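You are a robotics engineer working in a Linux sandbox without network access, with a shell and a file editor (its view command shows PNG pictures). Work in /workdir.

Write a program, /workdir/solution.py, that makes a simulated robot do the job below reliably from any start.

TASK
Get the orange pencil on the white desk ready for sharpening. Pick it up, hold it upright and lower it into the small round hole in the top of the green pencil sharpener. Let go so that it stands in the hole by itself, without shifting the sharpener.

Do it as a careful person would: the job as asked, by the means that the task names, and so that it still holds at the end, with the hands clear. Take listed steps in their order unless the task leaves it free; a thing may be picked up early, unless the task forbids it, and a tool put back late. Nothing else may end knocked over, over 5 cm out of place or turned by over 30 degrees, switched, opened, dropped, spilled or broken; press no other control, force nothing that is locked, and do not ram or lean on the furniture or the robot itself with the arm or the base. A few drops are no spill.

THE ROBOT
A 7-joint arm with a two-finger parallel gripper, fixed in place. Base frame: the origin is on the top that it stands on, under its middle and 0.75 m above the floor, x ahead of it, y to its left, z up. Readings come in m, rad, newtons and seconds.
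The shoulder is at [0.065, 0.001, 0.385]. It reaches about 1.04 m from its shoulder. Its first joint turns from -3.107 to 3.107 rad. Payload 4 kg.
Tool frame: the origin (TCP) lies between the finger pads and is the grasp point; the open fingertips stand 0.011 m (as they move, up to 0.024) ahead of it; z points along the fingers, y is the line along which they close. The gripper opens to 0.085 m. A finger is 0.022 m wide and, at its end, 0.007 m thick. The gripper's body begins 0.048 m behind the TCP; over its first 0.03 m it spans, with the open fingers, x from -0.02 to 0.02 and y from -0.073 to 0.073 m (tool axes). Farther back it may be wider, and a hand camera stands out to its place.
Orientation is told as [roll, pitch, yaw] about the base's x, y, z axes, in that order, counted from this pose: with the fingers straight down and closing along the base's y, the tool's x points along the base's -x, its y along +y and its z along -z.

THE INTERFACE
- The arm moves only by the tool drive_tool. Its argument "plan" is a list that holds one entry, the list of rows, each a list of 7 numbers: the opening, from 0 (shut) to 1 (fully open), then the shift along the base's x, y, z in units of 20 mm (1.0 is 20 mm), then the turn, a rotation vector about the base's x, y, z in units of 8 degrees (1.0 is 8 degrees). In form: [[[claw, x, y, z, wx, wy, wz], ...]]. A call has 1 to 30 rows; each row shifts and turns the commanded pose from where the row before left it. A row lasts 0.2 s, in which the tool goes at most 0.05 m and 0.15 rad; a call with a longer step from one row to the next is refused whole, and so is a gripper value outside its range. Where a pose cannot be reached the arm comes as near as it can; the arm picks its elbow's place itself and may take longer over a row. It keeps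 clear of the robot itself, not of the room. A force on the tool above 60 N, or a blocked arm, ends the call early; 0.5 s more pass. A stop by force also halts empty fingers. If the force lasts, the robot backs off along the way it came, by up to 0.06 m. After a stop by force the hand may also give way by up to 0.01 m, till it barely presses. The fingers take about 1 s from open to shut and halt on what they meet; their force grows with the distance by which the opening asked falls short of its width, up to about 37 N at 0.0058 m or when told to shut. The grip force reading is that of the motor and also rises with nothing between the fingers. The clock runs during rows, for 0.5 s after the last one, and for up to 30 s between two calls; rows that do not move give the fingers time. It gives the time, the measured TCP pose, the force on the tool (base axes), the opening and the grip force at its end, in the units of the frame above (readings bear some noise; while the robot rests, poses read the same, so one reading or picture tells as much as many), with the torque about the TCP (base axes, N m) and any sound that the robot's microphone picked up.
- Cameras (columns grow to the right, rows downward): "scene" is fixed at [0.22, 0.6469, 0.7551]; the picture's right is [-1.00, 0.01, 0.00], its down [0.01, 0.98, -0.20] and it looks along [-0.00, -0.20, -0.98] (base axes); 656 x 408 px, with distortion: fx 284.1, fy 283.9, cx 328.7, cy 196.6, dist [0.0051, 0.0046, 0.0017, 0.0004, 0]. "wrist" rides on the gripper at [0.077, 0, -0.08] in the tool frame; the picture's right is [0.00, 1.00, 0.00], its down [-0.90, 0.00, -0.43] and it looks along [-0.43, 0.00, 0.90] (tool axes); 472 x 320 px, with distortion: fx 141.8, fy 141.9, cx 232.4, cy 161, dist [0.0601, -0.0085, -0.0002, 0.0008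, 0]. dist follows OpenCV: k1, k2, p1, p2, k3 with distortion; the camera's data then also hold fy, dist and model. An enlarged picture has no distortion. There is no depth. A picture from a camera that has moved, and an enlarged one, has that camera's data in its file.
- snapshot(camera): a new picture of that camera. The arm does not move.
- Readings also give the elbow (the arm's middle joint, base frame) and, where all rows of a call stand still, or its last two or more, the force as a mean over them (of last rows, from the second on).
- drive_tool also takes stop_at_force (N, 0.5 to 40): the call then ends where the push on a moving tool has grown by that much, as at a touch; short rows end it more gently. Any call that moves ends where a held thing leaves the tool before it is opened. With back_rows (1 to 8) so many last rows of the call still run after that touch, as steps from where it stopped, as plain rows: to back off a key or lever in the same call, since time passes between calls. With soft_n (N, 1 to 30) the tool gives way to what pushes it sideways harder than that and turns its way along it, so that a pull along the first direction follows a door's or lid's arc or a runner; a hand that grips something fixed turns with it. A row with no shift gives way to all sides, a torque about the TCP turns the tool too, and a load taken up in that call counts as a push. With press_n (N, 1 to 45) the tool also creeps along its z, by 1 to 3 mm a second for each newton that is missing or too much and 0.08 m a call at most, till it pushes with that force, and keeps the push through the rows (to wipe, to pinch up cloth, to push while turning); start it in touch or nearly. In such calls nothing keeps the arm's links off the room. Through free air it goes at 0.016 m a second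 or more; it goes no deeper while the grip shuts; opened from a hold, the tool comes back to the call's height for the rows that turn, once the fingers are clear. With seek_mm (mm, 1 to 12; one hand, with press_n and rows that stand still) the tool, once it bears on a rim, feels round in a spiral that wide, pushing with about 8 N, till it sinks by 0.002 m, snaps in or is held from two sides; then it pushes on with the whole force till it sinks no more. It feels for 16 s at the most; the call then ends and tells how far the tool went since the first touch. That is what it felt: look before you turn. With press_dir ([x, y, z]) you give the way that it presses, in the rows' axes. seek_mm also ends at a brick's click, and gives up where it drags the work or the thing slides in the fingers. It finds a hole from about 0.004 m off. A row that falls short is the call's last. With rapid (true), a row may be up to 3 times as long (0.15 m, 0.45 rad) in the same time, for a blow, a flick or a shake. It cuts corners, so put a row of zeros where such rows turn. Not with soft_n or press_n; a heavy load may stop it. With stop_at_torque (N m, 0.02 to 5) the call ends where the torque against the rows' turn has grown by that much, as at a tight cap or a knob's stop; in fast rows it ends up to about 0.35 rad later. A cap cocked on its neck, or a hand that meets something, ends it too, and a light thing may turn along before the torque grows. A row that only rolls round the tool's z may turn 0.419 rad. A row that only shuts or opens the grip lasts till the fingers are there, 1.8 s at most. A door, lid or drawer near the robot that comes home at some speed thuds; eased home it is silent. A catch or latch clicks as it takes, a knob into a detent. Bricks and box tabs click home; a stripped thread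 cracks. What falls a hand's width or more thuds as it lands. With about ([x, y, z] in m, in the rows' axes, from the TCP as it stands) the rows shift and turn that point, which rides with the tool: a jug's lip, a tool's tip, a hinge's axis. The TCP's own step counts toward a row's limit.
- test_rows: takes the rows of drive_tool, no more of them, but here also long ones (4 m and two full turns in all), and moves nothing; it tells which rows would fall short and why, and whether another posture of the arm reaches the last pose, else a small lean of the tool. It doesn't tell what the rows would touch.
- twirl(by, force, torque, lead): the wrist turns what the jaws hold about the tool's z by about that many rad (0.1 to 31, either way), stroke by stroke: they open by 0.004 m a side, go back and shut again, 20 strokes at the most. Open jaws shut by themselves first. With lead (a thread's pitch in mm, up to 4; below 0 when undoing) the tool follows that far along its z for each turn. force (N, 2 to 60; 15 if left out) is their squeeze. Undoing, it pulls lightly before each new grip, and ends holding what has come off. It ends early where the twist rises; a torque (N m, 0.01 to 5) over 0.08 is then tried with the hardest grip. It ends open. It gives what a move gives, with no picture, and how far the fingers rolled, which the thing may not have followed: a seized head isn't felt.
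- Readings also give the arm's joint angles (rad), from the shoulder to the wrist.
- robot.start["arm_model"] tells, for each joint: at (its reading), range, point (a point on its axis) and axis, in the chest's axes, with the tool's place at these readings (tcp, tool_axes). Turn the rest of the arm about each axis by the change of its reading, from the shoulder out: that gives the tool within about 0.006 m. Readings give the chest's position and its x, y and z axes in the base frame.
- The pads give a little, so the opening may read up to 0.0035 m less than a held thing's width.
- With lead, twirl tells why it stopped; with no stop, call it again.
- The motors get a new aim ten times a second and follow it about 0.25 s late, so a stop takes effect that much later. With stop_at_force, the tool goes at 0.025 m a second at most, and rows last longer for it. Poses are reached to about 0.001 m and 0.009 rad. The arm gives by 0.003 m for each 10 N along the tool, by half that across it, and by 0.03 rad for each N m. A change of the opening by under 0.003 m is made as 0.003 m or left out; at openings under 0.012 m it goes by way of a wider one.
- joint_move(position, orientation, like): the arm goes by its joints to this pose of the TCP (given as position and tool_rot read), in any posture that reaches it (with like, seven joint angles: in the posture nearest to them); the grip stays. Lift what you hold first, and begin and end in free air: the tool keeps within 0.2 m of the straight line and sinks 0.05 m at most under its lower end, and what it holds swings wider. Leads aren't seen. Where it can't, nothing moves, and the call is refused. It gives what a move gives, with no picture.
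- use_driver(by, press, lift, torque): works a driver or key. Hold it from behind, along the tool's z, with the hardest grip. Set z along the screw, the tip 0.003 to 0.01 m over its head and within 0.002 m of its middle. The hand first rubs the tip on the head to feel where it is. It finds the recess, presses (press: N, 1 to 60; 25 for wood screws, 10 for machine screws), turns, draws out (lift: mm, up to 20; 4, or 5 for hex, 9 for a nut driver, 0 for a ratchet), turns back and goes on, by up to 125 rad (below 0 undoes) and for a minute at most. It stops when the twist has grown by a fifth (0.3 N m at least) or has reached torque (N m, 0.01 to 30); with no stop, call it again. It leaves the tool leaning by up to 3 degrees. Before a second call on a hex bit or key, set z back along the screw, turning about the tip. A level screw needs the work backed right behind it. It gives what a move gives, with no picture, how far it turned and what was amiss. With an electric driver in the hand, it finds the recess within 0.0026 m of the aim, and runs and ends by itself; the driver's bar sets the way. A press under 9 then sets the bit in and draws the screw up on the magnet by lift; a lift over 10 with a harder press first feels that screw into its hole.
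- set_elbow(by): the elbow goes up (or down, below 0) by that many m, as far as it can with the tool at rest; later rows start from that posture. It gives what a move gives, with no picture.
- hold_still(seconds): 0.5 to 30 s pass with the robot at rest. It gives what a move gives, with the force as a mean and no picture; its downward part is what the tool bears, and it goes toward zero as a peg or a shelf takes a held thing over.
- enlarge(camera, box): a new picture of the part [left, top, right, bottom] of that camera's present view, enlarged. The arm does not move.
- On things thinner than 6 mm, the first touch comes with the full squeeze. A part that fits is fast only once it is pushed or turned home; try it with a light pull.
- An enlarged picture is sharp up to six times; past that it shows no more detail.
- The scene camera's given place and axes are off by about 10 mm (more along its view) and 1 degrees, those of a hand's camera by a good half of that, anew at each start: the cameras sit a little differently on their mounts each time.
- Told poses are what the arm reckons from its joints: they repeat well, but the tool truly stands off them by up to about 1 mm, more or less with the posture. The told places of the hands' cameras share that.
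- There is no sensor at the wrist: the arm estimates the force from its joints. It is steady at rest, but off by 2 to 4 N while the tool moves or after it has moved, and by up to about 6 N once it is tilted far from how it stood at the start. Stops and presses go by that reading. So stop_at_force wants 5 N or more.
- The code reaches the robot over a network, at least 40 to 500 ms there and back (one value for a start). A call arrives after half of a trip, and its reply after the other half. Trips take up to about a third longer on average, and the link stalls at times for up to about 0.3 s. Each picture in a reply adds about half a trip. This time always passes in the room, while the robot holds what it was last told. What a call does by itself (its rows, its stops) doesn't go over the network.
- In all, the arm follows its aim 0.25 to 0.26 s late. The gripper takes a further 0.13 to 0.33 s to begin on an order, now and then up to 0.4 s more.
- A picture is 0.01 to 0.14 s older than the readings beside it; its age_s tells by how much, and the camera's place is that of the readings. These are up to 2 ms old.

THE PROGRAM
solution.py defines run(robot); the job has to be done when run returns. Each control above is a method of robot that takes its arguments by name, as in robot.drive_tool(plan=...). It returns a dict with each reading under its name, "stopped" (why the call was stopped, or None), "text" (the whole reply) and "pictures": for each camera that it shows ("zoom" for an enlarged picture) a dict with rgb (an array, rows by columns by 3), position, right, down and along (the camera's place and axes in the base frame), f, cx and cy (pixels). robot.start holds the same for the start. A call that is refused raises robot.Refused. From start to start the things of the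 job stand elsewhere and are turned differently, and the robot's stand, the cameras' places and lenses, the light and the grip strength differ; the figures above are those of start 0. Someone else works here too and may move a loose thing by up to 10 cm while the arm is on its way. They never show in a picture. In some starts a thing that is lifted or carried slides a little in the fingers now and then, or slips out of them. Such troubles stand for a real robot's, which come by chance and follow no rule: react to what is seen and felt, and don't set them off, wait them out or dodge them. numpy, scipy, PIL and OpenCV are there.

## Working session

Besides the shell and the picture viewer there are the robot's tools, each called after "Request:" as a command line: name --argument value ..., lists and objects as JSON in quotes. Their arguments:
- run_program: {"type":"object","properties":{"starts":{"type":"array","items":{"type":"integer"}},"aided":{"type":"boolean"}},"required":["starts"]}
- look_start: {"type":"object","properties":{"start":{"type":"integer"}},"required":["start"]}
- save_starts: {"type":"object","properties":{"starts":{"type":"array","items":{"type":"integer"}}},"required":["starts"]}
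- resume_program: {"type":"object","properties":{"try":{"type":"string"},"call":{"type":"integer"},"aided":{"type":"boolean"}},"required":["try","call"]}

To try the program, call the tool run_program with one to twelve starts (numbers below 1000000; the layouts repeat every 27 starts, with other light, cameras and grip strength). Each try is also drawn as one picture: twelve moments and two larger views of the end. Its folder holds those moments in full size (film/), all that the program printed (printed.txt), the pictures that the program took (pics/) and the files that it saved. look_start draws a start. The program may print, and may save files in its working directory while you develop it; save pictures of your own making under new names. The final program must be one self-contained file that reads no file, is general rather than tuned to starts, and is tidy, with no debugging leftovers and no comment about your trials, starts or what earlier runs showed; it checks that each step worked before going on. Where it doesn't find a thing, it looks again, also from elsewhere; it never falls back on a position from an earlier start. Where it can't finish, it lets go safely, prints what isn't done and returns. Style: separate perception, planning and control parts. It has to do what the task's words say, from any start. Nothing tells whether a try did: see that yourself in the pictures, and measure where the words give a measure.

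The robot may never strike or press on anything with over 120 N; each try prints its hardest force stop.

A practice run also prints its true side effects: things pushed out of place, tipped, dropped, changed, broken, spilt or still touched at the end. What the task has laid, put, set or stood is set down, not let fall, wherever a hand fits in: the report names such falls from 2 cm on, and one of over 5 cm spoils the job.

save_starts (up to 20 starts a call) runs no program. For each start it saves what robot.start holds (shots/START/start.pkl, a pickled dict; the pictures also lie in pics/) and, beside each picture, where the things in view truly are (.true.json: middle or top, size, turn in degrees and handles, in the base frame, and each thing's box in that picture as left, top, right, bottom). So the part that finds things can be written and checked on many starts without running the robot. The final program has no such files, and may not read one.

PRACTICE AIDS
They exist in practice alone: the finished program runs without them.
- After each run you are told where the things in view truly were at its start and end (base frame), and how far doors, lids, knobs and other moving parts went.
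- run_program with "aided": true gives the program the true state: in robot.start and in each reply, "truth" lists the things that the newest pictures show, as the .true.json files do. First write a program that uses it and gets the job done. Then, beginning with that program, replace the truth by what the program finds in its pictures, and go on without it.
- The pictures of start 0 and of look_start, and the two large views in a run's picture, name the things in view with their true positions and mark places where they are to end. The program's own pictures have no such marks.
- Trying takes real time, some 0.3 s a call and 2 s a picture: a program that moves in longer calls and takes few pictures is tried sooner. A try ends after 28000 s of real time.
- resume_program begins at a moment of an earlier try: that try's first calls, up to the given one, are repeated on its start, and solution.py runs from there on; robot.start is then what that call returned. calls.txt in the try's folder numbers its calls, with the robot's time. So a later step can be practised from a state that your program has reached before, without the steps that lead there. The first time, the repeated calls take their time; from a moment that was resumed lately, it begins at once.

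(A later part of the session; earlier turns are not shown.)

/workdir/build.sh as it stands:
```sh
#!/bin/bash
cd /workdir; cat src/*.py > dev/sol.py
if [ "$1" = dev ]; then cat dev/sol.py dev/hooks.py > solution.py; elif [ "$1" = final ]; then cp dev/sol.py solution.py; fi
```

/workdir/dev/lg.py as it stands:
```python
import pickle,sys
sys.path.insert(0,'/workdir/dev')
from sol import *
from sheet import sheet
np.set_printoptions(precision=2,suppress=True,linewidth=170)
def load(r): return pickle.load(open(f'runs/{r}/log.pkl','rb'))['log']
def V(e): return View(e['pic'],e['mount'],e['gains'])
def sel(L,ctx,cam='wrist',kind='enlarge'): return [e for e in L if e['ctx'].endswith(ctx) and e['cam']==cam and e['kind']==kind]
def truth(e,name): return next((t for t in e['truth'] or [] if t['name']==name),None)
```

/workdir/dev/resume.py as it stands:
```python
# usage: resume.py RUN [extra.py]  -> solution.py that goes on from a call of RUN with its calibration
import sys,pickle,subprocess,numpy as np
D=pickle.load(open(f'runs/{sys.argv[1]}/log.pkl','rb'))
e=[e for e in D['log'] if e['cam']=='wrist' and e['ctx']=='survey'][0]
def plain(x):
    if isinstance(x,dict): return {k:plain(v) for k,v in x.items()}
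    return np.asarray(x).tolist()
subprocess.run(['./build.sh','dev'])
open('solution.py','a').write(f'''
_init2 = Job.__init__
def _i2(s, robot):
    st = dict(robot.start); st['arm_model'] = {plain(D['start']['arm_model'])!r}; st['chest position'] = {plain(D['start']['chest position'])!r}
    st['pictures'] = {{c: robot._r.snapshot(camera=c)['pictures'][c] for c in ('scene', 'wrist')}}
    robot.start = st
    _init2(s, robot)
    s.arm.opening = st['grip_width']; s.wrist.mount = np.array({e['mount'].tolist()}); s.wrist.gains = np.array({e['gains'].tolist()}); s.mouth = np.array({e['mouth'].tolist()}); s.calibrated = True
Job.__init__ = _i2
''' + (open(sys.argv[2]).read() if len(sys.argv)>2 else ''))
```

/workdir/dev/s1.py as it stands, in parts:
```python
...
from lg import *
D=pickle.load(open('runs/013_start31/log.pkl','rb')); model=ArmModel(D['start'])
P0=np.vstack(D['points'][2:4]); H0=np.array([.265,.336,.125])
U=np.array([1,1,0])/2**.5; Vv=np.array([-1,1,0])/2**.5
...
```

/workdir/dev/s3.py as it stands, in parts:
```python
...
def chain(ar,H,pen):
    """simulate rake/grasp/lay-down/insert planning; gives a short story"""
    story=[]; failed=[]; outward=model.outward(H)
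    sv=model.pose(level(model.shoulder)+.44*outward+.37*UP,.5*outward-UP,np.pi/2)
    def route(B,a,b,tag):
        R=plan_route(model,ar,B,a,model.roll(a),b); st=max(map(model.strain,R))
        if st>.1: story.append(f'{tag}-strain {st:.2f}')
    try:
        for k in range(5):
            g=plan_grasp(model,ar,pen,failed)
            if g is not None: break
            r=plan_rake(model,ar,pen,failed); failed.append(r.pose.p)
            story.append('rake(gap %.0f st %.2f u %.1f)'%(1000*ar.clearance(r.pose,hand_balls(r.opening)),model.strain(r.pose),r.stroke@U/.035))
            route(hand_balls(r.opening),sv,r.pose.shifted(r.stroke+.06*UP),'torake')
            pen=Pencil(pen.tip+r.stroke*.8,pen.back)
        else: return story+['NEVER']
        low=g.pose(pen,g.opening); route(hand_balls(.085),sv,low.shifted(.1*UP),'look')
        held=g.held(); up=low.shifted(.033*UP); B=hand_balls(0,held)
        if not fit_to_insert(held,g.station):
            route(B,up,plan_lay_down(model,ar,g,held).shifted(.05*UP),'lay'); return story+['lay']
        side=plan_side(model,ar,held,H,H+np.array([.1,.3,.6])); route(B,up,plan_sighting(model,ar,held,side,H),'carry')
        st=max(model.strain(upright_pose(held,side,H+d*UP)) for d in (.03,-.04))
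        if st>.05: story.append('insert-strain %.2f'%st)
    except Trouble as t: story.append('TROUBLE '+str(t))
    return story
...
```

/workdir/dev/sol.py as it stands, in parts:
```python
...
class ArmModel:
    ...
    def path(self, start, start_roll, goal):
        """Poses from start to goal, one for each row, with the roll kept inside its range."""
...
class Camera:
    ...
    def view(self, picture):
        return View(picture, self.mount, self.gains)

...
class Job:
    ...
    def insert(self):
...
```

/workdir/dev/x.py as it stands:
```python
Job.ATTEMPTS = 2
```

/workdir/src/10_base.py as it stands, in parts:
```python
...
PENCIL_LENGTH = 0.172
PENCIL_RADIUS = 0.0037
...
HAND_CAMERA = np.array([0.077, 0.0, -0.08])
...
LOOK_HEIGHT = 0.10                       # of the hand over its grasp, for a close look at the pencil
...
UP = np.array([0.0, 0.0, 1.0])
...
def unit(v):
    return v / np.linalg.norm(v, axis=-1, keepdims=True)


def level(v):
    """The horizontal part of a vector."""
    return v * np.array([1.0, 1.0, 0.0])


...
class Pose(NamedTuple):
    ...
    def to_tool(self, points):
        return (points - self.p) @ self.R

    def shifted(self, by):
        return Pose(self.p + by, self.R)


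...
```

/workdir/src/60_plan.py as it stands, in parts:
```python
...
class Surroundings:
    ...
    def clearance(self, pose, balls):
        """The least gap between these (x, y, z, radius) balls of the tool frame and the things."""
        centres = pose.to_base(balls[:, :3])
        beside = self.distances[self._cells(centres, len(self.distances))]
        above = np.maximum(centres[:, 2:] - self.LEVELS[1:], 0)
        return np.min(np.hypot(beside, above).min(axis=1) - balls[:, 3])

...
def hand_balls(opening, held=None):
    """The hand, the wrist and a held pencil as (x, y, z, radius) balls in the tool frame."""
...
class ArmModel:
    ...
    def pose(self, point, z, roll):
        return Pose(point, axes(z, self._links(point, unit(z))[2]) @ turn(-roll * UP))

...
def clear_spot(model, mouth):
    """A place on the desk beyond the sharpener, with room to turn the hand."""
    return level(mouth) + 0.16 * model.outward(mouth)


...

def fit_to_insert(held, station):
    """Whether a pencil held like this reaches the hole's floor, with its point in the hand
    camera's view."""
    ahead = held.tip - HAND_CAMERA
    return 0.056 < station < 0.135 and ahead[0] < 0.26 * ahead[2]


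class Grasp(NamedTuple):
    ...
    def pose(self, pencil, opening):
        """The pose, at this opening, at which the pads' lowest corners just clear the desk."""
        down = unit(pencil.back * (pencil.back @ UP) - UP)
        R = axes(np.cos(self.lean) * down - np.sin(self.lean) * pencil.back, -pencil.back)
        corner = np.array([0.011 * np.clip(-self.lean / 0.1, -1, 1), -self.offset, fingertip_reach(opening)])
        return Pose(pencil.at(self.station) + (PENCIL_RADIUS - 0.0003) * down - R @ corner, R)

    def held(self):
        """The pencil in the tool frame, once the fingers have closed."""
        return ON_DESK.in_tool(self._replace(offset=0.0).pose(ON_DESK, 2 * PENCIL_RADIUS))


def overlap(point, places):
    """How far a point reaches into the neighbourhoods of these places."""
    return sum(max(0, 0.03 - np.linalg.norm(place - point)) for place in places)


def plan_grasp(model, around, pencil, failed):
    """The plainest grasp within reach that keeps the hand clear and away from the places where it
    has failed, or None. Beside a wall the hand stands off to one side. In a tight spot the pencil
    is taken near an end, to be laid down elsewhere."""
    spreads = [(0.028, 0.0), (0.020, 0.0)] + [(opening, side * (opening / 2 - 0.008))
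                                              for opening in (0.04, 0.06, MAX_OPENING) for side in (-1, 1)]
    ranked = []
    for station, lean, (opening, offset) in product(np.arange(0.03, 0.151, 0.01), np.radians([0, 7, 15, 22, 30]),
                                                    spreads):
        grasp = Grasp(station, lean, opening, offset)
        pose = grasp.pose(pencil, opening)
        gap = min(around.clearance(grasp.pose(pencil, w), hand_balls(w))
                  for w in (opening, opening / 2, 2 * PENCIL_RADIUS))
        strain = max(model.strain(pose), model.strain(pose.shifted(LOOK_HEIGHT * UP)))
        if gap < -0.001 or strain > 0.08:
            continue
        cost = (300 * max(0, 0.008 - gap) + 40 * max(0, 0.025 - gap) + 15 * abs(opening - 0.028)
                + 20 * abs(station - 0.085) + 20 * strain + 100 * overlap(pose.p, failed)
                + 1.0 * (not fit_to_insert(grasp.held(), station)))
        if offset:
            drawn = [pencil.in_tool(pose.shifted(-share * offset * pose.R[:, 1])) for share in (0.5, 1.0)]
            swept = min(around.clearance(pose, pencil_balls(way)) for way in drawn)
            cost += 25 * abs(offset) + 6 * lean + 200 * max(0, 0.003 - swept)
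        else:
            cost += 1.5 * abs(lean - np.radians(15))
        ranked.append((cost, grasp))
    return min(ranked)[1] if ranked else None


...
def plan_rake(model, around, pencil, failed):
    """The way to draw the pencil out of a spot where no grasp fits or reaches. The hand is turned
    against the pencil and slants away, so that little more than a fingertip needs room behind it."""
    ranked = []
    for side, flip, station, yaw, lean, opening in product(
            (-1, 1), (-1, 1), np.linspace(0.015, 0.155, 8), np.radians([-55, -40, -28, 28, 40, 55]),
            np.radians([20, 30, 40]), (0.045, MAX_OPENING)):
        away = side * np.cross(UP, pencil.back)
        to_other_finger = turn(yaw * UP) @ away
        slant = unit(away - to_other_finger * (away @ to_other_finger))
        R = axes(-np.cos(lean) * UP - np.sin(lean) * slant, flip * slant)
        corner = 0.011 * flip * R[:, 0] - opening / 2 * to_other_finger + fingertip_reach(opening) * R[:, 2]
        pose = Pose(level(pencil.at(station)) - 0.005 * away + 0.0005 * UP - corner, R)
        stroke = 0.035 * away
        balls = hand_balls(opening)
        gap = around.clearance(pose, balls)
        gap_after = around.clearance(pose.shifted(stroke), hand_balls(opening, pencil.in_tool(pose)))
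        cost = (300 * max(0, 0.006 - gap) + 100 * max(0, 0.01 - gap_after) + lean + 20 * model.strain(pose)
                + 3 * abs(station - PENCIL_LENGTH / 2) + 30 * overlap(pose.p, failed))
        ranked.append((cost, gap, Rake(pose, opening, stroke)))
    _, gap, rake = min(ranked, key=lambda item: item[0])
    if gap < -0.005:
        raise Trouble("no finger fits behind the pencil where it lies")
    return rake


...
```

```bash
cd /workdir; ./build.sh; python - <<'E'
import sys; sys.path.insert(0,'dev')
from lg import *
D=pickle.load(open('runs/021_start132/log.pkl','rb'))
print([len(p) for p in D['points']]); print([e['mouth'] for e in D['log'] if e['ctx']=='survey'][0])
E
sed -i "s#runs/013_start31/log.pkl#runs/021_start132/log.pkl#; s#P0=np.vstack(D\['points'\]\[2:4\]); H0=np.array(\[.265,.336,.125\])#P0=np.vstack(D['points'][:2]); H0=np.array([.23,.371,.125])#" dev/s1.py; sed -i 's/Pool(4)/Pool(2)/' dev/s3.py; head -5 dev/s1.py; grep -v '^$' runs/022_start132/printed.txt | cut -c1-260 | head -70
```

```text
[1481, 1608]
[0.23 0.37 0.13]
import sys,glob,json; sys.path.insert(0,'/workdir/dev')
from lg import *
D=pickle.load(open('runs/021_start132/log.pkl','rb')); model=ArmModel(D['start'])
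P0=np.vstack(D['points'][:2]); H0=np.array([.23,.371,.125])
U=np.array([1,1,0])/2**.5; Vv=np.array([-1,1,0])/2**.5
  #1 ['survey'] rows 10 t 67.2 p [265.4 590.6 205.3] F [-0.8, 0.2, -0.5] w 0.0395/0 q [1.24, 0.82, -0.01, 1.29, 0.02, 0.88, -0.74] model [1.28, 0.89, -0.74]  
  #2 ['survey'] rows 10 t 69.8 p [226.  506.3 287. ] F [-0.5, 2.9, -1.7] w 0.0395/0 q [1.07, 0.47, -0.29, 1.73, 0.3, 0.67, 0.08] model [1.73, 0.66, 0.25]  
  #3 ['survey'] rows -1 t 71.4 p [226.3 506.8 287.5] F [0.5, 2.8, -1.4] w 0.0395/0 q [1.28, 0.45, 0.0, 1.73, 0.07, 0.65, 0.27] model [1.72, 0.66, 0.25]  
  #4 ['survey'] rows 10 t 74.1 p [186.3 422.1 369.8] F [-1.5, 0.7, 0.8] w 0.0395/0 q [1.07, 0.09, -0.29, 2.01, 0.2, 0.6, 1.23] model [2.01, 0.6, 1.26]  
  #5 ['survey'] rows -1 t 75.5 p [186.2 422.3 369.9] F [-1.0, 1.9, 0.2] w 0.0395/0 q [1.29, 0.08, -0.04, 2.02, 0.16, 0.59, 1.28] model [2.01, 0.6, 1.25]  
  #8 ['survey'] rows 4 t 77.5 p [263.6 447.2 396.4] F [-0.2, 0.1, -0.1] w 0.0395/0 q [1.12, 0.16, -0.02, 1.83, -0.0, 0.69, 1.59] model [1.82, 0.69, 1.56]  
  #11 ['survey'] rows 4 t 79.4 p [297.  373.5 370.1] F [-0.7, 1.5, -1.8] w 0.0395/0 q [0.93, 0.08, -0.0, 2.01, -0.18, 0.6, 1.92] model [2.01, 0.6, 1.89]  
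  #14 ['survey'] rows 4 t 81.3 p [220.  348.6 343.3] F [-1.3, 0.6, -0.6] w 0.0395/0 q [1.03, -0.02, -0.1, 2.22, -0.03, 0.47, 1.62] model [2.22, 0.47, 1.57]  
  #17 ['survey'] rows 3 t 83.1 p [241.2 398.1 370.3] F [-0.5, 2.5, -0.2] w 0.0395/0 q [1.04, 0.07, -0.1, 2.03, 0.0, 0.58, 1.59] model [2.03, 0.58, 1.57]  
* check_by_wrist [ 0.1 -0.1  0. ]
* check_by_scene True
* find_pencil tip [430.1 662.7   3.7] mid [354.5 703.8   3.7] back [-878.7  477.3   -0. ]
* plan_grasp st 0.130 lean 30 w 0.028 off 0.000 gap 0.0056
* plan_grasp st 0.130 lean 30 w 0.028 off 0.000 gap 0.0056
  #28 ['approach'] rows 10 t 93.7 p [256.4 464.6 320.4] F [-1.4, 0.6, 0.6] w 0.0395/0 q [1.34, 0.33, 0.11, 1.84, 0.19, 0.63, 0.93] model [1.83, 0.64, 0.86]  
  #29 ['approach'] rows 10 t 96.3 p [270.2 530.7 270.8] F [-0.8, 0.6, -0.6] w 0.0395/0 q [1.51, 0.6, 0.28, 1.56, 0.14, 0.77, 0.36] model [1.54, 0.81, 0.16]  
  #30 ['approach'] rows -1 t 98.0 p [271.4 532.3 270.5] F [-0.5, 0.9, -0.4] w 0.0395/0 q [1.33, 0.6, -0.0, 1.55, 0.37, 0.81, 0.18] model [1.54, 0.81, 0.17]  
  #31 ['approach'] rows 10 t 100.6 p [285.3 598.9 220.3] F [-1.3, 1.6, 0.1] w 0.0395/0 q [1.47, 0.88, 0.2, 1.17, 0.24, 1.01, -0.43] model [1.15, 1.06, -0.55]  
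  #32 ['approach'] rows 10 t 103.3 p [300.  665.3 171.1] F [1.6, 2.9, 0.0] w 0.0395/0 q [1.49, 1.28, 0.38, 0.49, 0.08, 1.44, -1.16] model [0.44, 1.48, -1.25]  
  #33 ['approach'] rows -1 t 105.1 p [300.8 666.1 170.5] F [1.1, 1.4, -0.7] w 0.0395/0 q [1.41, 1.28, 0.03, 0.47, 0.41, 1.46, -1.25] model [0.43, 1.49, -1.25]  
  #34 ['approach'] rows 9 t 106.7 p [303.9 679.4 159.6] F [0.7, -0.4, 1.1] w 0.0395/0 q [1.41, 1.48, 0.09, 0.04, 0.36, 1.69, -1.41] model [0.0, 1.71, -1.41]  ['out of reach, approached as far as the arm can: row 3 (row 3: joint 4 at its end (1 is at the should
* TROUBLE in ['pick', 'approach'] the arm fell short of its aim
A step failed: the arm fell short of its aim.
  #35 ['back_off'] rows 2 t 107.8 p [303.8 679.3 159.8] F [0.8, -0.5, 1.3] w 0.0395/0 q [1.41, 1.48, 0.09, 0.04, 0.36, 1.69, -1.41] model [0.0, 1.72, -1.41]  
  #36 ['survey'] rows 10 t 110.7 p [278.3 624.1 205.4] F [-1.1, -0.1, 0.7] w 0.0395/0 q [1.39, 0.99, -0.06, 1.0, 0.47, 1.16, -0.86] model [0.98, 1.16, -0.83]  
  #37 ['survey'] rows 10 t 113.3 p [253.3 569.5 250.4] F [-0.3, 3.0, -0.3] w 0.0395/0 q [1.28, 0.73, -0.22, 1.38, 0.58, 0.97, -0.38] model [1.38, 0.92, -0.26]  
  #38 ['survey'] rows 9 t 115.8 p [230.5 520.7 289.5] F [-0.2, 0.8, -1.5] w 0.0395/0 q [1.14, 0.54, -0.38, 1.64, 0.63, 0.84, 0.04] model [1.64, 0.77, 0.24]  
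  #39 ['survey'] rows -1 t 117.6 p [231.3 520.4 290.3] F [-1.4, 1.8, -0.5] w 0.0395/0 q [1.38, 0.5, -0.01, 1.65, 0.36, 0.76, 0.26] model [1.64, 0.77, 0.26]  
  #40 ['survey'] rows 9 t 120.1 p [208.8 471.8 329.9] F [-0.1, 0.1, 0.8] w 0.0395/0 q [1.23, 0.3, -0.17, 1.85, 0.38, 0.67, 0.69] model [1.85, 0.66, 0.75]  
  #41 ['survey'] rows 9 t 122.5 p [186.3 422.8 369.8] F [-0.3, 1.6, 1.4] w 0.0395/0 q [1.05, 0.09, -0.31, 2.01, 0.22, 0.6, 1.22] model [2.01, 0.6, 1.25]  
  #42 ['survey'] rows -1 t 124.1 p [186.3 422.9 370.1] F [-0.8, 2.5, 0.9] w 0.0395/0 q [1.29, 0.08, -0.05, 2.02, 0.16, 0.6, 1.27] model [2.01, 0.6, 1.25]  
  #45 ['survey'] rows 4 t 126.1 p [264.2 447.9 397. ] F [-0.9, 3.7, 2.1] w 0.0395/0 q [1.11, 0.16, -0.02, 1.83, -0.01, 0.69, 1.59] model [1.82, 0.69, 1.57]  
  #48 ['survey'] rows 4 t 128.3 p [296.  374.  370.1] F [-1.5, 0.4, -1.3] w 0.0395/0 q [0.93, 0.08, -0.01, 2.02, -0.17, 0.59, 1.91] model [2.01, 0.59, 1.88]  
  #51 ['survey'] rows 4 t 130.2 p [219.8 348.6 343.2] F [-0.7, 1.4, -1.6] w 0.0395/0 q [1.03, -0.02, -0.1, 2.22, -0.02, 0.47, 1.61] model [2.22, 0.47, 1.56]  
  #54 ['survey'] rows 3 t 131.9 p [241.5 398.4 369.9] F [-0.9, 0.5, -0.9] w 0.0395/0 q [1.03, 0.07, -0.11, 2.03, 0.01, 0.58, 1.58] model [2.03, 0.58, 1.56]  
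* check_by_wrist [ 0.1 -0.3  0. ]
* check_by_scene True
* find_pencil tip [429.4 662.8   3.7] mid [353.8 703.8   3.7] back [-878.9  477.     0. ]
* plan_grasp st 0.120 lean 30 w 0.020 off 0.000 gap 0.0070
* plan_grasp st 0.120 lean 30 w 0.020 off 0.000 gap 0.0070
  #65 ['approach'] rows 9 t 142.5 p [255.5 453.2 328.3] F [-1.6, 0.3, 1.3] w 0.0395/0 q [1.3, 0.28, 0.07, 1.88, 0.18, 0.61, 1.04] model [1.87, 0.62, 0.98]  
  #66 ['approach'] rows 9 t 145.0 p [268.5 508.5 287.1] F [-0.2, -0.2, -1.6] w 0.0395/0 q [1.46, 0.5, 0.22, 1.67, 0.18, 0.71, 0.55] model [1.65, 0.74, 0.4]  
  #67 ['approach'] rows 9 t 147.5 p [282.1 563.7 245.2] F [-1.3, -1.9, -0.2] w 0.0395/0 q [1.56, 0.75, 0.37, 1.39, 0.07, 0.87, 0.06] model [1.36, 0.92, -0.18]  
  #68 ['approach'] rows -1 t 149.4 p [282.6 563.2 245.7] F [-0.7, -0.6, 0.4] w 0.0395/0 q [1.35, 0.73, -0.01, 1.38, 0.41, 0.91, -0.18] model [1.36, 0.92, -0.18]  
  #69 ['approach'] rows 9 t 151.8 p [295.8 619.  204.2] F [0.0, 0.2, 0.4] w 0.0395/0 q [1.45, 0.99, 0.16, 1.0, 0.28, 1.12, -0.69] model [0.98, 1.16, -0.77]  
  #70 ['approach'] rows 9 t 154.3 p [309.9 673.7 162. ] F [-1.2, 0.6, 1.1] w 0.0395/0 q [1.43, 1.39, 0.3, 0.25, 0.15, 1.57, -1.33] model [0.14, 1.64, -1.36]  
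  #71 ['approach'] rows -1 t 156.0 p [309.9 673.1 162.6] F [-2.0, 0.8, 1.1] w 0.0395/0 q [1.41, 1.38, 0.04, 0.25, 0.41, 1.58, -1.37] model [0.16, 1.63, -1.36]  
  #72 ['approach'] rows 8 t 157.6 p [311.  677.1 157.1] F [-0.5, 1.3, 0.3] w 0.0395/0 q [1.41, 1.48, 0.09, 0.04, 0.37, 1.68, -1.43] model [0.0, 1.71, -1.42]  ['out of reach, approached as far as the arm can: row 2 (row 2: joint 4 at its end (1 is at the should
* TROUBLE in ['pick', 'approach'] the arm fell short of its aim
A step failed: the arm fell short of its aim.
  #73 ['back_off'] rows 2 t 158.7 p [311.  677.6 157.8] F [-0.5, 1.3, 0.9] w 0.0395/0 q [1.41, 1.48, 0.09, 0.05, 0.37, 1.68, -1.43] model [0.0, 1.71, -1.42]  
Not done: the pencil is not standing in the sharpener.
SUMMARY ['the arm fell short of its aim', 'the arm fell short of its aim']
```

```bash
cd /workdir; export OMP_NUM_THREADS=1 OPENBLAS_NUM_THREADS=1; time timeout 3000 python dev/s3.py > dev/s3.out 2>&1; cut -c1-220 dev/s3.out | head -90
```

```text
567 plain 471 lay only 32 unmoved: [(4, ['lay']), (6, ['lay'])]
4 wall [29. 20.] v [261.  89.] ['rake(gap 3 st 0.00 u -1.0)', 'lay']
4 wall [30. 21.] v [232.  61.] ['rake(gap 2 st 0.00 u -1.0)']
4 wall [20. 11.] v [179.   7.] ['rake(gap -4 st 0.00 u -1.0)', 'rake(gap 8 st 0.00 u -1.0)']
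4 wall [46. 37.] v [255.  83.] ['rake(gap 8 st 0.00 u -1.0)']
4 wall [40. 31.] v [256.  84.] ['rake(gap 11 st 0.00 u -1.0)']
6 wall [58. 28.] v [ 23. 193.] ['rake(gap 8 st 0.00 u -1.0)']
6 wall [39. 10.] v [149. 319.] ['rake(gap 10 st 0.00 u -1.0)', 'lay']
6 wall [33.  4.] v [130. 300.] ['rake(gap -2 st 0.00 u -1.0)', 'rake(gap 8 st 0.00 u -1.0)']
6 wall [36.  6.] v [159. 329.] ['rake(gap 10 st 0.00 u -1.0)', 'rake(gap 19 st 0.00 u -1.0)']
9 wall [40. 25.] v [168.  -3.] ['rake(gap 4 st 0.00 u -1.0)']
9 wall [58. 43.] v [315. 144.] ['rake(gap 11 st 0.00 u -1.0)']
9 wall [48. 33.] v [311. 140.] ['rake(gap 7 st 0.00 u -1.0)']
9 wall [39. 24.] v [171.   0.] ['rake(gap 4 st 0.00 u -1.0)']
9 wall [44. 29.] v [240.  68.] ['rake(gap 12 st 0.00 u -1.0)']
9 wall [47. 32.] v [301. 130.] ['rake(gap 8 st 0.00 u -1.0)']
9 wall [44. 29.] v [239.  68.] ['rake(gap 12 st 0.00 u -1.0)']
9 wall [24.  9.] v [196.  24.] ['rake(gap -5 st 0.00 u -1.0)', 'rake(gap 7 st 0.00 u -1.0)', 'lay']
10 wall [21. 18.] v [312. 140.] ['rake(gap 7 st 0.00 u -1.0)']
10 wall [23. 20.] v [283. 111.] ['rake(gap 7 st 0.00 u -1.0)']
10 wall [39. 36.] v [305. 133.] ['rake(gap 9 st 0.00 u -1.0)']
10 wall [40. 37.] v [314. 142.] ['rake(gap 9 st 0.00 u -1.0)']
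10 wall [16. 13.] v [262.  90.] ['rake(gap -4 st 0.00 u -1.0)', 'rake(gap 7 st 0.00 u -1.0)']
10 wall [15. 12.] v [285. 113.] ['rake(gap 11 st 0.00 u -1.0)', 'rake(gap 7 st 0.00 u -1.0)']
10 wall [21. 18.] v [282. 110.] ['rake(gap 7 st 0.00 u -1.0)']
11 wall [65.  9.] v [325. 162.] ['rake(gap 7 st 0.00 u -0.9)']
15 wall [79. 79.] v [187. 359.] ['rake(gap 50 st 0.00 u -1.0)', 'lay']
15 wall [20. 20.] v [ 38. 210.] ['rake(gap -4 st 0.00 u -1.0)', 'lay']
15 wall [69. 69.] v [191. 363.] ['rake(gap 41 st 0.00 u -1.0)', 'rake(gap 70 st 0.00 u -1.0)']
15 wall [88. 88.] v [187. 359.] ['rake(gap 60 st 0.00 u -1.0)']
15 wall [39. 39.] v [153. 325.] ['rake(gap 7 st 0.00 u -1.0)', 'rake(gap 28 st 0.00 u -1.0)']
15 wall [36. 36.] v [165. 337.] ['rake(gap 13 st 0.00 u -1.0)', 'rake(gap 31 st 0.00 u -1.0)', 'lay']
15 wall [16. 16.] v [ 72. 244.] ['TROUBLE no finger fits behind the pencil where it lies']
15 wall [57. 57.] v [142. 314.] ['rake(gap 15 st 0.00 u -1.0)', 'lay']
15 wall [44. 44.] v [ 67. 239.] ['rake(gap 7 st 0.00 u -1.0)']
15 wall [41. 41.] v [ 59. 231.] ['rake(gap 7 st 0.00 u -1.0)']
16 wall [21. 12.] v [  7. 178.] ['rake(gap -5 st 0.00 u -1.0)']
16 wall [32. 23.] v [ 56. 228.] ['rake(gap 6 st 0.00 u -1.0)', 'lay']
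16 wall [33. 24.] v [ 35. 207.] ['rake(gap 4 st 0.00 u -1.0)']
16 wall [27. 18.] v [ 13. 185.] ['rake(gap -1 st 0.00 u -1.0)']
16 wall [50. 41.] v [109. 281.] ['rake(gap 7 st 0.00 u -1.0)']
16 wall [56. 47.] v [125. 297.] ['rake(gap 10 st 0.00 u -1.0)']
16 wall [38. 29.] v [  7. 179.] ['rake(gap 5 st 0.00 u -1.0)']
16 wall [41. 32.] v [ 99. 271.] ['rake(gap 8 st 0.00 u -1.0)', 'lay']
16 wall [53. 44.] v [ 72. 243.] ['rake(gap 7 st 0.00 u -1.0)']
16 wall [36. 27.] v [ 48. 220.] ['rake(gap 5 st 0.00 u -1.0)', 'lay']
18 wall [143. -16.] v [238. 306.] ['rake(gap 12 st 0.00 u -0.4)', 'rake(gap 41 st 0.00 u -0.4)', 'rake(gap 72 st 0.00 u -0.4)', 'rake(gap 44 st 0.00 u 0.4)', 'rake(gap 67 st 0.00 u 0.4)', 'NEVER']
18 wall [119. -40.] v [212. 280.] ['rake(gap 19 st 0.00 u -0.4)', 'rake(gap 9 st 0.00 u -0.4)', 'rake(gap 35 st 0.00 u -0.4)', 'rake(gap 64 st 0.00 u -0.4)', 'rake(gap 96 st 0.00 u -0.4)', 'NEVER']
18 wall [172.  13.] v [253. 320.] ['lay-strain 0.12', 'lay']
21 wall [17. 41.] v [226.  56.] ['rake(gap 7 st 0.00 u -1.0)']
21 wall [11. 35.] v [155. -15.] ['rake(gap 1 st 0.00 u -1.0)']
21 wall [22. 46.] v [269.  98.] ['rake(gap 5 st 0.00 u -1.0)']
21 wall [16. 40.] v [251.  81.] ['rake(gap 5 st 0.00 u -1.0)']
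21 wall [21. 45.] v [230.  59.] ['rake(gap 7 st 0.00 u -1.0)']
24 wall [22. 70.] v [ 92. 257.] ['rake(gap 11 st 0.00 u -1.0)']
24 wall [25. 73.] v [108. 274.] ['rake(gap 7 st 0.00 u -1.0)']
24 wall [20. 67.] v [103. 268.] ['rake(gap 7 st 0.00 u -1.0)']
24 wall [13. 60.] v [ 65. 230.] ['rake(gap 7 st 0.00 u -1.0)', 'lay']
24 wall [28. 75.] v [104. 270.] ['rake(gap 7 st 0.00 u -1.0)']
24 wall [39. 86.] v [100. 265.] ['rake(gap 6 st 0.00 u -1.0)']
24 wall [21. 68.] v [ 82. 247.] ['rake(gap 7 st 0.00 u -1.0)']
24 wall [12. 59.] v [ 86. 252.] ['rake(gap 10 st 0.00 u -1.0)']
24 wall [31. 78.] v [113. 278.] ['rake(gap 14 st 0.00 u -1.0)']
24 wall [ 9. 56.] v [-12. 153.] ['rake(gap 7 st 0.00 u -1.0)']
25 wall [26. 77.] v [158. 322.] ['rake(gap 15 st 0.00 u -1.0)']
real	2m33.194s
user	4m31.689s
sys	0m0.398s
```

```bash
cd /workdir; python - <<'E'
p='src/60_plan.py'; s=open(p).read()
old='''    """Whether a pencil held like this reaches the hole's floor, with its point in the hand
    camera's view."""
    ahead = held.tip - HAND_CAMERA
    return 0.056 < station < 0.135 and ahead[0] < 0.26 * ahead[2]
'''
new='''    """Whether a pencil held like this reaches the hole's floor, with its point in the hand
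    camera's view and the hand no lower than its fingers."""
    ahead = held.tip - HAND_CAMERA
    return 0.056 < station < 0.135 and ahead[0] < 0.26 * ahead[2] and held.back[2] < 0.17
'''
assert old in s; s=s.replace(old,new)
old='''    has failed, or None. Beside a wall the hand stands off to one side. In a tight spot the pencil
    is taken near an end, to be laid down elsewhere."""
'''
new='''    has failed, or None. Beside a wall the hand stands off to one side. In a tight or distant spot
    the pencil is taken in any way that fits, to be laid down elsewhere."""
'''
assert old in s; s=s.replace(old,new)
old='''    ranked = []
    for station, lean, (opening, offset) in product(np.arange(0.03, 0.151, 0.01), np.radians([0, 7, 15, 22, 30]),
                                                    spreads):
'''
new='''    leans = np.radians([-25, -15, 0, 7, 15, 22, 30])
    ranked = []
    for station, lean, (opening, offset) in product(np.arange(0.03, 0.151, 0.01), leans, spreads):
'''
assert old in s; s=s.replace(old,new)
old="cost += 25 * abs(offset) + 6 * lean + 200"
new="cost += 25 * abs(offset) + 6 * abs(lean) + 200"
assert old in s; s=s.replace(old,new)
old='''    against the pencil and slants away, so that little more than a fingertip needs room behind it."""
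    ranked = []
'''
new='''    against the pencil and slants away, so that little more than a fingertip needs room behind it."""
    into_the_open = unit(level(clear_spot(model, around.mouth) - pencil.middle))
    ranked = []
'''
assert old in s; s=s.replace(old,new)
old='''                + 3 * abs(station - PENCIL_LENGTH / 2) + 30 * overlap(pose.p, failed))
'''
new='''                + 3 * abs(station - PENCIL_LENGTH / 2) + 30 * overlap(pose.p, failed) - away @ into_the_open)
'''
assert old in s; s=s.replace(old,new)
open(p,'w').write(s)
E
./build.sh; sed -i "s/if not fit_to_insert(held,g.station):/if g.lean<0: story.append('lean %.0f st %.2f w %.3f off %.3f'%(np.degrees(g.lean),g.station,g.opening,g.offset))\n        if not fit_to_insert(held,g.station):/" dev/s3.py
export OMP_NUM_THREADS=1 OPENBLAS_NUM_THREADS=1; time timeout 3000 python dev/s3.py > dev/s3.out 2>&1; head -1 dev/s3.out; grep -E "lean|NEVER|TROUBLE|strain" dev/s3.out | cut -c1-220 | head -60; wc -l dev/s3.out
```

```text
567 plain 467 lay only 24 unmoved: [(4, ['lay']), (6, ['lay'])]
3 wall [201.  29.] v [67. 82.] ['lean -15 st 0.11 w 0.028 off 0.000', 'lay']
6 wall [63. 33.] v [154. 323.] ['lean -15 st 0.08 w 0.085 off 0.035', 'lay']
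6 wall [58. 28.] v [ 23. 193.] ['lean -15 st 0.05 w 0.085 off 0.035', 'lay']
6 wall [33.  4.] v [130. 300.] ['rake(gap -2 st 0.00 u -1.0)', 'lean -15 st 0.03 w 0.085 off 0.035', 'lay']
6 wall [77. 47.] v [167. 337.] ['lean -15 st 0.08 w 0.060 off 0.022', 'lay']
6 wall [36.  6.] v [159. 329.] ['rake(gap 10 st 0.00 u -1.0)', 'lean -15 st 0.09 w 0.085 off 0.035', 'lay']
11 wall [69. 13.] v [170.   7.] ['lean -15 st 0.03 w 0.060 off -0.022', 'lay']
11 wall [93. 37.] v [191.  28.] ['lean -15 st 0.03 w 0.028 off 0.000', 'lay']
15 wall [79. 79.] v [187. 359.] ['lean -25 st 0.04 w 0.028 off 0.000', 'lay']
15 wall [105. 105.] v [192. 364.] ['lean -25 st 0.08 w 0.028 off 0.000', 'lay']
15 wall [69. 69.] v [191. 363.] ['lean -25 st 0.08 w 0.085 off 0.035', 'lay']
15 wall [88. 88.] v [187. 359.] ['lean -25 st 0.06 w 0.028 off 0.000', 'lay']
15 wall [39. 39.] v [153. 325.] ['rake(gap 7 st 0.00 u -1.0)', 'lean -15 st 0.07 w 0.085 off 0.035', 'lay']
15 wall [36. 36.] v [165. 337.] ['rake(gap 13 st 0.00 u -1.0)', 'lean -25 st 0.08 w 0.060 off 0.022', 'lay']
15 wall [16. 16.] v [ 72. 244.] ['TROUBLE no finger fits behind the pencil where it lies']
15 wall [89. 89.] v [160. 332.] ['lean -25 st 0.08 w 0.028 off 0.000', 'lay']
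15 wall [57. 57.] v [142. 314.] ['lean -25 st 0.09 w 0.085 off 0.035', 'lay']
15 wall [122. 122.] v [183. 355.] ['lean -15 st 0.08 w 0.028 off 0.000', 'lay']
16 wall [56. 47.] v [125. 297.] ['lean -25 st 0.11 w 0.085 off 0.035', 'lay']
18 wall [143. -16.] v [238. 306.] ['lean -15 st 0.08 w 0.028 off 0.000', 'lay']
18 wall [170.  11.] v [219. 286.] ['lean -15 st 0.08 w 0.028 off 0.000', 'lay']
18 wall [165.   6.] v [257. 324.] ['lean -15 st 0.08 w 0.028 off 0.000', 'lay']
18 wall [119. -40.] v [212. 280.] ['lean -15 st 0.08 w 0.028 off 0.000', 'lay']
18 wall [172.  13.] v [253. 320.] ['lean -15 st 0.08 w 0.028 off 0.000', 'lay']
18 wall [178.  20.] v [233. 301.] ['lean -15 st 0.08 w 0.028 off 0.000', 'lay']
20 wall [218.  47.] v [61. 82.] ['lean -15 st 0.13 w 0.028 off 0.000', 'lay']
25 wall [26. 77.] v [158. 322.] ['lean -15 st 0.13 w 0.085 off 0.035', 'lay']
77 dev/s3.out
real	3m7.287s
user	5m29.836s
sys	0m0.468s
```

```bash
cd /workdir; cat src/40_pencil.py
```

```text
# ------------------------------------------------------------------------------------------------
# Perception: the pencil
# ------------------------------------------------------------------------------------------------

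def spot_pencils(view, around, height=PENCIL_RADIUS, most=3):
    """Rough guesses at a lying pencil, likeliest first: thin orange bars between pale sides.
    Which end is the point is left open."""
    step, side, third = 0.002, 6, 18
    grid = level_grid(level(around) + height * UP, 0.6, step)
    size = len(grid)
    middle = ((size - 1) / 2,) * 2
    orange = orangeness(view.colours(grid)) * view.shows(grid).astype(np.float32)
    best, heading = np.zeros_like(orange), np.zeros_like(orange)
    for degrees in range(0, 180, 3):
        spin = cv2.getRotationMatrix2D(middle, degrees, 1.0)
        bars = cv2.blur(cv2.warpAffine(orange, spin, (size, size)), (third + 1, 3))
        sides = np.maximum(np.roll(bars, side, 0), np.roll(bars, -side, 0))
        ridge = bars - sides - np.maximum(sides - 0.08, 0)
        thirds = np.stack([np.roll(ridge, shift, 1) for shift in (-third, 0, third)])
        score = np.minimum(thirds.mean(axis=0), 2 * thirds.min(axis=0))
        score = cv2.warpAffine(score, spin, (size, size), flags=cv2.WARP_INVERSE_MAP | cv2.INTER_LINEAR)
        heading[score > best] = np.radians(degrees)
        best = np.maximum(best, score)
    guesses = []
    while len(guesses) < most and best.max() > 0.06:
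        row, col = np.unravel_index(np.argmax(best), best.shape)
        back = np.array([np.cos(heading[row, col]), np.sin(heading[row, col]), 0.0])
        guesses.append(Pencil(grid[row, col] - back * PENCIL_LENGTH / 2, back))
        best[np.linalg.norm(grid - grid[row, col], axis=-1) < 0.06] = 0
    return guesses


def strip_points(view, pencil, stations, offsets):
    """Points beside the pencil's axis, square to the line of sight: one row for each station."""
    across = unit(np.cross(pencil.back, pencil.middle - view.pose.p))
    return pencil.at(stations)[:, None] + offsets[:, None] * across


class Trace(NamedTuple):
    """What one picture shows of the pencil: the pencil as it would be at the guessed distance
    from the camera, the first and last point of its axis that were seen, and how far from its
    point lies the mark that fixes it lengthwise."""
    view: View
    pencil: Pencil
    seen: np.ndarray
    mark: float


def trace_barrel(view, guess, reach, last=PAINT_TO):
    """Follow the orange barrel within reach of a guess, up to `last` from the point. Its colour
    tells where it runs; as highlights can bleach it, its outline is any pair of sharp edges."""
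    step, count = 0.0002, 40
    half = round(PENCIL_RADIUS / step)
    stations, rows = np.linspace(PAINT_FROM + 0.004, last - 0.003, count), np.arange(count)
    offsets = np.arange(-reach - 3 * PENCIL_RADIUS, reach + 3 * PENCIL_RADIUS, step)
    points = strip_points(view, guess, stations, offsets)
    rgb = np.mean([view.colours(points + shift * guess.back) for shift in (-0.0005, 0.0, 0.0005)], axis=0)

    def lines_between(firsts, lasts):
        ends = np.array(list(product(firsts, lasts)))
        return np.linspace(ends[:, 0], ends[:, 1], count, axis=1).round().astype(int)

    orange = np.clip(orangeness(rgb), -0.05, 0.35) * view.shows(points)
    core = ndimage.uniform_filter1d(orange, 3 * half // 2, axis=1)
    flank = ndimage.uniform_filter1d(orange, half // 2, axis=1)
    ridge = core - np.maximum(np.roll(flank, 3 * half // 2, 1), np.roll(flank, -3 * half // 2, 1))
    columns = range(2 * half + 2, len(offsets) - 2 * half - 2, 3)
    lines = lines_between(columns, columns)
    line = lines[np.argmax(np.maximum(ridge[rows, lines], 0).sum(axis=1))]
    shown = rows[ridge[rows, line] > 0.07]
    if len(shown) < 12:
        return None

    change = np.linalg.norm(ndimage.gaussian_filter1d(np.sqrt(rgb + 10), 1.5, axis=1, order=1), axis=-1)
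    change = np.sqrt(change)
    play = np.arange(-12, 13)
    lines = lines_between(line[0] + play, line[-1] + play)
    scores = [change[shown, lines[:, shown] - width].sum(axis=1) * change[shown, lines[:, shown] + width].sum(axis=1)
              for width in range(half - 2, half + 4)]
    line = lines[np.argmax(np.max(scores, axis=0) * ridge[shown, lines[:, shown]].sum(axis=1))]
    axis = np.linspace(points[0, line[0]], points[-1, line[-1]], count)
    back = unit(axis[-1] - axis[0])
    return Trace(view, Pencil(axis[0] - stations[0] * back, back), axis[shown[[0, -1]]], PAINT_TO)


def find_point(view, pencil, reach):
    """The place on or just beside a pencil's supposed axis that shows dark lead, then even tan
    wood, then paint of another tint. None if there is no such place within reach of its point."""
    step = 0.0002
    stations = np.arange(-reach - LEAD_LENGTH, reach + PAINT_FROM + 0.01, step)
    points = strip_points(view, pencil, stations, np.arange(-0.007, 0.007, step))
    rgb = cv2.blur(view.colours(points), (3, 1))
    count = round(2 * reach / step)

    def over(image, first, last, combine=np.mean):
        """For each place of the point, the image's value between these distances from it."""
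        windows = np.lib.stride_tricks.sliding_window_view(image, round((last - first) / step), axis=0)
        return combine(windows, axis=-1)[round((LEAD_LENGTH + first) / step):][:count]

    red = rgb[..., 0] + 10
    tint = rgb[..., 1:] / red[..., None]
    lead = over(red, -0.0022, -0.0006) < 0.65 * over(red, 0.003, 0.012)
    wood = over(orangeness(rgb) * view.shows(points), 0.002, 0.012, np.min) > 0.17
    paint = np.linalg.norm(over(tint, PAINT_FROM - 0.004, PAINT_FROM) - over(tint, PAINT_FROM, PAINT_FROM + 0.004),
                           axis=-1) > 0.04
    contrast = 1 - over(red, -0.0016, 0) / over(red, 0, 0.0016)
    score = (contrast - 2 * over(tint, 0.003, 0.012, np.std).sum(axis=-1)) * (lead & wood & paint)
    if score.max() < 0.2:
        return None
    row = score.max(axis=1).argmax()
    weights = np.maximum(score[row] - 0.6 * score.max(), 0)
    return weights @ points[row + round(LEAD_LENGTH / step)] / weights.sum()


def slide_to_fit(view, pencil, scales):
    """Slide a traced pencil along itself until wood, paint, ferrule and rubber lie where the
    picture has them. Gives the misfit (0 is perfect), the pencil and its apparent scale."""
    step, reach = 0.0005, 0.06
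    stations = np.arange(-0.04 - reach, scales[-1] * PENCIL_LENGTH + 0.02 + reach, step)
    offsets = PENCIL_RADIUS * np.r_[-2.0, 2.0, np.linspace(-0.7, 0.7, 5)]
    points = strip_points(view, pencil, stations, offsets)
    coloured = np.clip(ndimage.uniform_filter1d(orangeness(view.colours(points)), 3, axis=0) / 0.12 - 0.5, 0, 1)
    beside, along = coloured[:, :2].mean(axis=1), coloured[:, 2:].max(axis=1)
    seen = view.shows(points[:, 4])
    model_at = np.arange(-0.028, PENCIL_LENGTH + 0.012, step)
    outside = (model_at < -LEAD_LENGTH) | (model_at > PENCIL_LENGTH)
    model = ((model_at > 0.001) & (model_at < PAINT_TO)) | ((model_at > RUBBER_FROM) & ~outside)
    shifts = np.arange(-reach, reach, step)
    fits = []
    for scale in scales:
        at = shifts[:, None] + scale * model_at
        error = np.interp(at, stations, along) - np.where(outside, np.interp(at, stations, beside), model)
        misfit = np.mean(np.where(np.interp(at, stations, seen) > 0.5, error ** 2, 0.2 * ~outside), axis=1)
        fits.append((misfit.min(), shifts[np.argmin(misfit)], scale))
    misfit, shift, scale = min(fits)
    return misfit, Pencil(pencil.at(shift), pencil.back), scale


def trace_whole(view, guess, reach=0.02):
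    """Trace a pencil that shows from end to end, and tell its point from its rubber."""
    trace = trace_barrel(view, guess, reach)
    if trace is None:
        return None
    flipped = Pencil(trace.pencil.at(PENCIL_LENGTH), -trace.pencil.back)
    fits = sorted((slide_to_fit(view, way, np.arange(0.86, 1.2, 0.01)) for way in (trace.pencil, flipped)),
                  key=lambda fit: fit[0])
    (misfit, pencil, scale), (other_misfit, _, _) = fits
    in_view = view.shows(pencil.at(np.array([0.0, scale * PENCIL_LENGTH]))).all()
    if not in_view or misfit > 0.04 or other_misfit - misfit < 0.025:
        return None
    nearer = Pencil(view.pose.p + (pencil.tip - view.pose.p) / scale, pencil.back)
    return trace_barrel(view, nearer, 0.003)


def trace_front(view, guess, station):
    """Trace the pencil from its point to `station`, where it passes between the pads."""
    tip = find_point(view, guess, 0.035)
    if tip is None:
        return None
    return Trace(view, Pencil(tip, unit(guess.at(station) - tip)), np.array([tip, guess.at(station)]), 0.0)


def lay_like(trace, like=ON_DESK):
    """The traced pencil, if it rests on the same plane as the pencil `like`."""
    normal = axes(like.back, UP)[:, 0]
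    eye = trace.view.pose.p
    rays = trace.pencil.at(np.array([0.0, PENCIL_LENGTH / 2, trace.mark])) - eye
    tip, middle, mark = eye + rays * ((like.tip - eye) @ normal / (rays @ normal))[:, None]
    back = unit(middle - tip)
    return Pencil(mark - trace.mark * back, back)


def trace_standing(view, mouth):
    """Whether the orange barrel rises from the mouth of the hole, about upright."""
    trace = trace_barrel(view, Pencil(mouth - 0.012 * UP, UP), 0.022, 0.12)
    return (trace is not None and np.linalg.norm(trace.pencil.at(0.012) - mouth) < 0.007
            and angle(trace.pencil.back, UP) < np.radians(14))


def fit_pencil(traces, prior, doubt):
    """The pencil that fits the traces, of which the first also fixes its point. `doubt` tells how
    far the prior may be off: sideways, in m, at the station `doubt[0]`, and in rad."""
    station, sideways, turned = doubt
    basis = axes(prior.back, np.cross(prior.back, traces[0].view.pose.p - prior.tip))

    def pencil_of(x):
        back = unit(basis @ np.r_[x[3:], 1.0])
        return Pencil(prior.at(station) + basis @ x[:3] - station * back, back)

    def residuals(x):
        pencil = pencil_of(x)
        parts = [x[:2] / sideways, x[3:] / turned]
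        for view, _, points, _ in traces:
            across = unit(np.cross(pencil.back, points - view.pose.p))
            parts.append(across @ (pencil.tip - view.pose.p) / 0.0003)
        view, seen = traces[0].view, traces[0].pencil
        ray = unit(seen.tip - view.pose.p)
        lengthwise = unit(pencil.back - ray * (ray @ pencil.back))
        return np.concatenate(parts + [[lengthwise @ (pencil.tip - seen.tip) / 0.0005]])

    return pencil_of(least_squares(residuals, np.zeros(5), x_scale=[0.001] * 3 + [0.01] * 2).x)
```

```bash
cd /workdir; python - <<'E'
p='src/60_plan.py'; s=open(p).read()
old='''def fit_to_insert(held, station):
    """Whether a pencil held like this reaches the hole's floor, with its point in the hand
    camera's view and the hand no lower than its fingers."""
    ahead = held.tip - HAND_CAMERA
    return 0.056 < station < 0.135 and ahead[0] < 0.26 * ahead[2] and held.back[2] < 0.17
'''
new='''def view_slope(point):
    """How far a point of the tool frame lies toward the top of the hand camera's picture, which
    ends at about 0.38."""
    ahead = point - HAND_CAMERA
    return ahead[0] / ahead[2]


def fit_to_insert(held, station):
    """Whether a pencil held like this reaches the hole's floor, with its point in the hand
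    camera's view and the hand no lower than its fingers."""
    return 0.056 < station < 0.135 and view_slope(held.tip) < 0.26 and held.back[2] < 0.17
'''
assert old in s; s=s.replace(old,new)
old='''        pose = grasp.pose(pencil, opening)
        gap = min(around.clearance(grasp.pose(pencil, w), hand_balls(w))
                  for w in (opening, opening / 2, 2 * PENCIL_RADIUS))
        strain = max(model.strain(pose), model.strain(pose.shifted(LOOK_HEIGHT * UP)))
        if gap < -0.001 or strain > 0.08:
            continue
'''
new='''        pose = grasp.pose(pencil, opening)
        look = pose.shifted(LOOK_HEIGHT * UP)
        gap = min(around.clearance(grasp.pose(pencil, w), hand_balls(w))
                  for w in (opening, opening / 2, 2 * PENCIL_RADIUS))
        strain = max(model.strain(pose), model.strain(look))
        if gap < -0.001 or strain > 0.08 or view_slope(look.to_tool(pencil.tip)) > 0.33:
            continue
'''
assert old in s; s=s.replace(old,new)
open(p,'w').write(s)
E
./build.sh
export OMP_NUM_THREADS=1 OPENBLAS_NUM_THREADS=1; time timeout 3000 python dev/s3.py > dev/s3.out 2>&1; head -1 dev/s3.out; grep -E "lean|NEVER|TROUBLE|strain" dev/s3.out | cut -c1-220 | head -60; wc -l dev/s3.out
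```

```text
567 plain 468 lay only 24 unmoved: [(4, ['lay']), (6, ['lay'])]
3 wall [201.  29.] v [67. 82.] ['lean -15 st 0.10 w 0.020 off 0.000', 'lay']
6 wall [63. 33.] v [154. 323.] ['lean -15 st 0.08 w 0.085 off 0.035', 'lay']
6 wall [58. 28.] v [ 23. 193.] ['lean -15 st 0.05 w 0.085 off 0.035', 'lay']
6 wall [33.  4.] v [130. 300.] ['rake(gap -2 st 0.00 u -1.0)', 'lean -15 st 0.03 w 0.085 off 0.035', 'lay']
6 wall [77. 47.] v [167. 337.] ['lean -15 st 0.08 w 0.060 off 0.022', 'lay']
6 wall [36.  6.] v [159. 329.] ['rake(gap 10 st 0.00 u -1.0)', 'lean -15 st 0.09 w 0.085 off 0.035', 'lay']
11 wall [69. 13.] v [170.   7.] ['lean -15 st 0.03 w 0.060 off -0.022', 'lay']
11 wall [93. 37.] v [191.  28.] ['lean -15 st 0.03 w 0.028 off 0.000', 'lay']
15 wall [79. 79.] v [187. 359.] ['lean -25 st 0.04 w 0.028 off 0.000', 'lay']
15 wall [105. 105.] v [192. 364.] ['lean -25 st 0.08 w 0.028 off 0.000', 'lay']
15 wall [69. 69.] v [191. 363.] ['lean -25 st 0.08 w 0.085 off 0.035', 'lay']
15 wall [88. 88.] v [187. 359.] ['lean -25 st 0.06 w 0.028 off 0.000', 'lay']
15 wall [39. 39.] v [153. 325.] ['rake(gap 7 st 0.00 u -1.0)', 'lean -15 st 0.07 w 0.085 off 0.035', 'lay']
15 wall [36. 36.] v [165. 337.] ['rake(gap 13 st 0.00 u -1.0)', 'lean -25 st 0.08 w 0.060 off 0.022', 'lay']
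15 wall [16. 16.] v [ 72. 244.] ['TROUBLE no finger fits behind the pencil where it lies']
15 wall [89. 89.] v [160. 332.] ['lean -25 st 0.08 w 0.028 off 0.000', 'lay']
15 wall [57. 57.] v [142. 314.] ['lean -15 st 0.04 w 0.085 off 0.035', 'lay']
15 wall [122. 122.] v [183. 355.] ['lean -15 st 0.08 w 0.028 off 0.000', 'lay']
16 wall [56. 47.] v [125. 297.] ['lean -25 st 0.08 w 0.085 off 0.035', 'lay']
18 wall [143. -16.] v [238. 306.] ['lean -15 st 0.08 w 0.028 off 0.000', 'lay']
18 wall [170.  11.] v [219. 286.] ['lean -15 st 0.08 w 0.028 off 0.000', 'lay']
18 wall [165.   6.] v [257. 324.] ['lean -15 st 0.08 w 0.028 off 0.000', 'lay']
18 wall [119. -40.] v [212. 280.] ['lean -15 st 0.08 w 0.028 off 0.000', 'lay']
18 wall [172.  13.] v [253. 320.] ['lean -15 st 0.08 w 0.028 off 0.000', 'lay']
18 wall [178.  20.] v [233. 301.] ['lean -15 st 0.08 w 0.028 off 0.000', 'lay']
76 dev/s3.out
real	3m1.993s
user	5m29.868s
sys	0m0.543s
```

```bash
cd /workdir; echo "Job.ATTEMPTS = 8" > dev/x.py; python dev/resume.py 021_start132 dev/x.py; tail -3 solution.py | cut -c1-200; sed -n 55,70p runs/020_start132/calls.txt | cut -c1-150
```

```text
    s.arm.opening = st['grip_width']; s.wrist.mount = np.array([0.00010133998735150583, 0.003700480810557142, -0.0075520748084288766, -0.0033016169037019543, -0.0010188760223299293, 0.0078854599172503
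Job.__init__ = _i2
Job.ATTEMPTS = 8
55 53.4 s drive_tool
56 55.0 s drive_tool
57 55.2 s snapshot
58 55.4 s enlarge
59 56.5 s drive_tool
60 57.9 s drive_tool
61 60.6 s drive_tool
62 60.7 s snapshot
63 62.7 s drive_tool
64 63.9 s drive_tool
65 64.8 s drive_tool
66 65.0 s snapshot
67 65.2 s enlarge
68 65.4 s snapshot
69 66.0 s enlarge
70 68.0 s drive_tool
```

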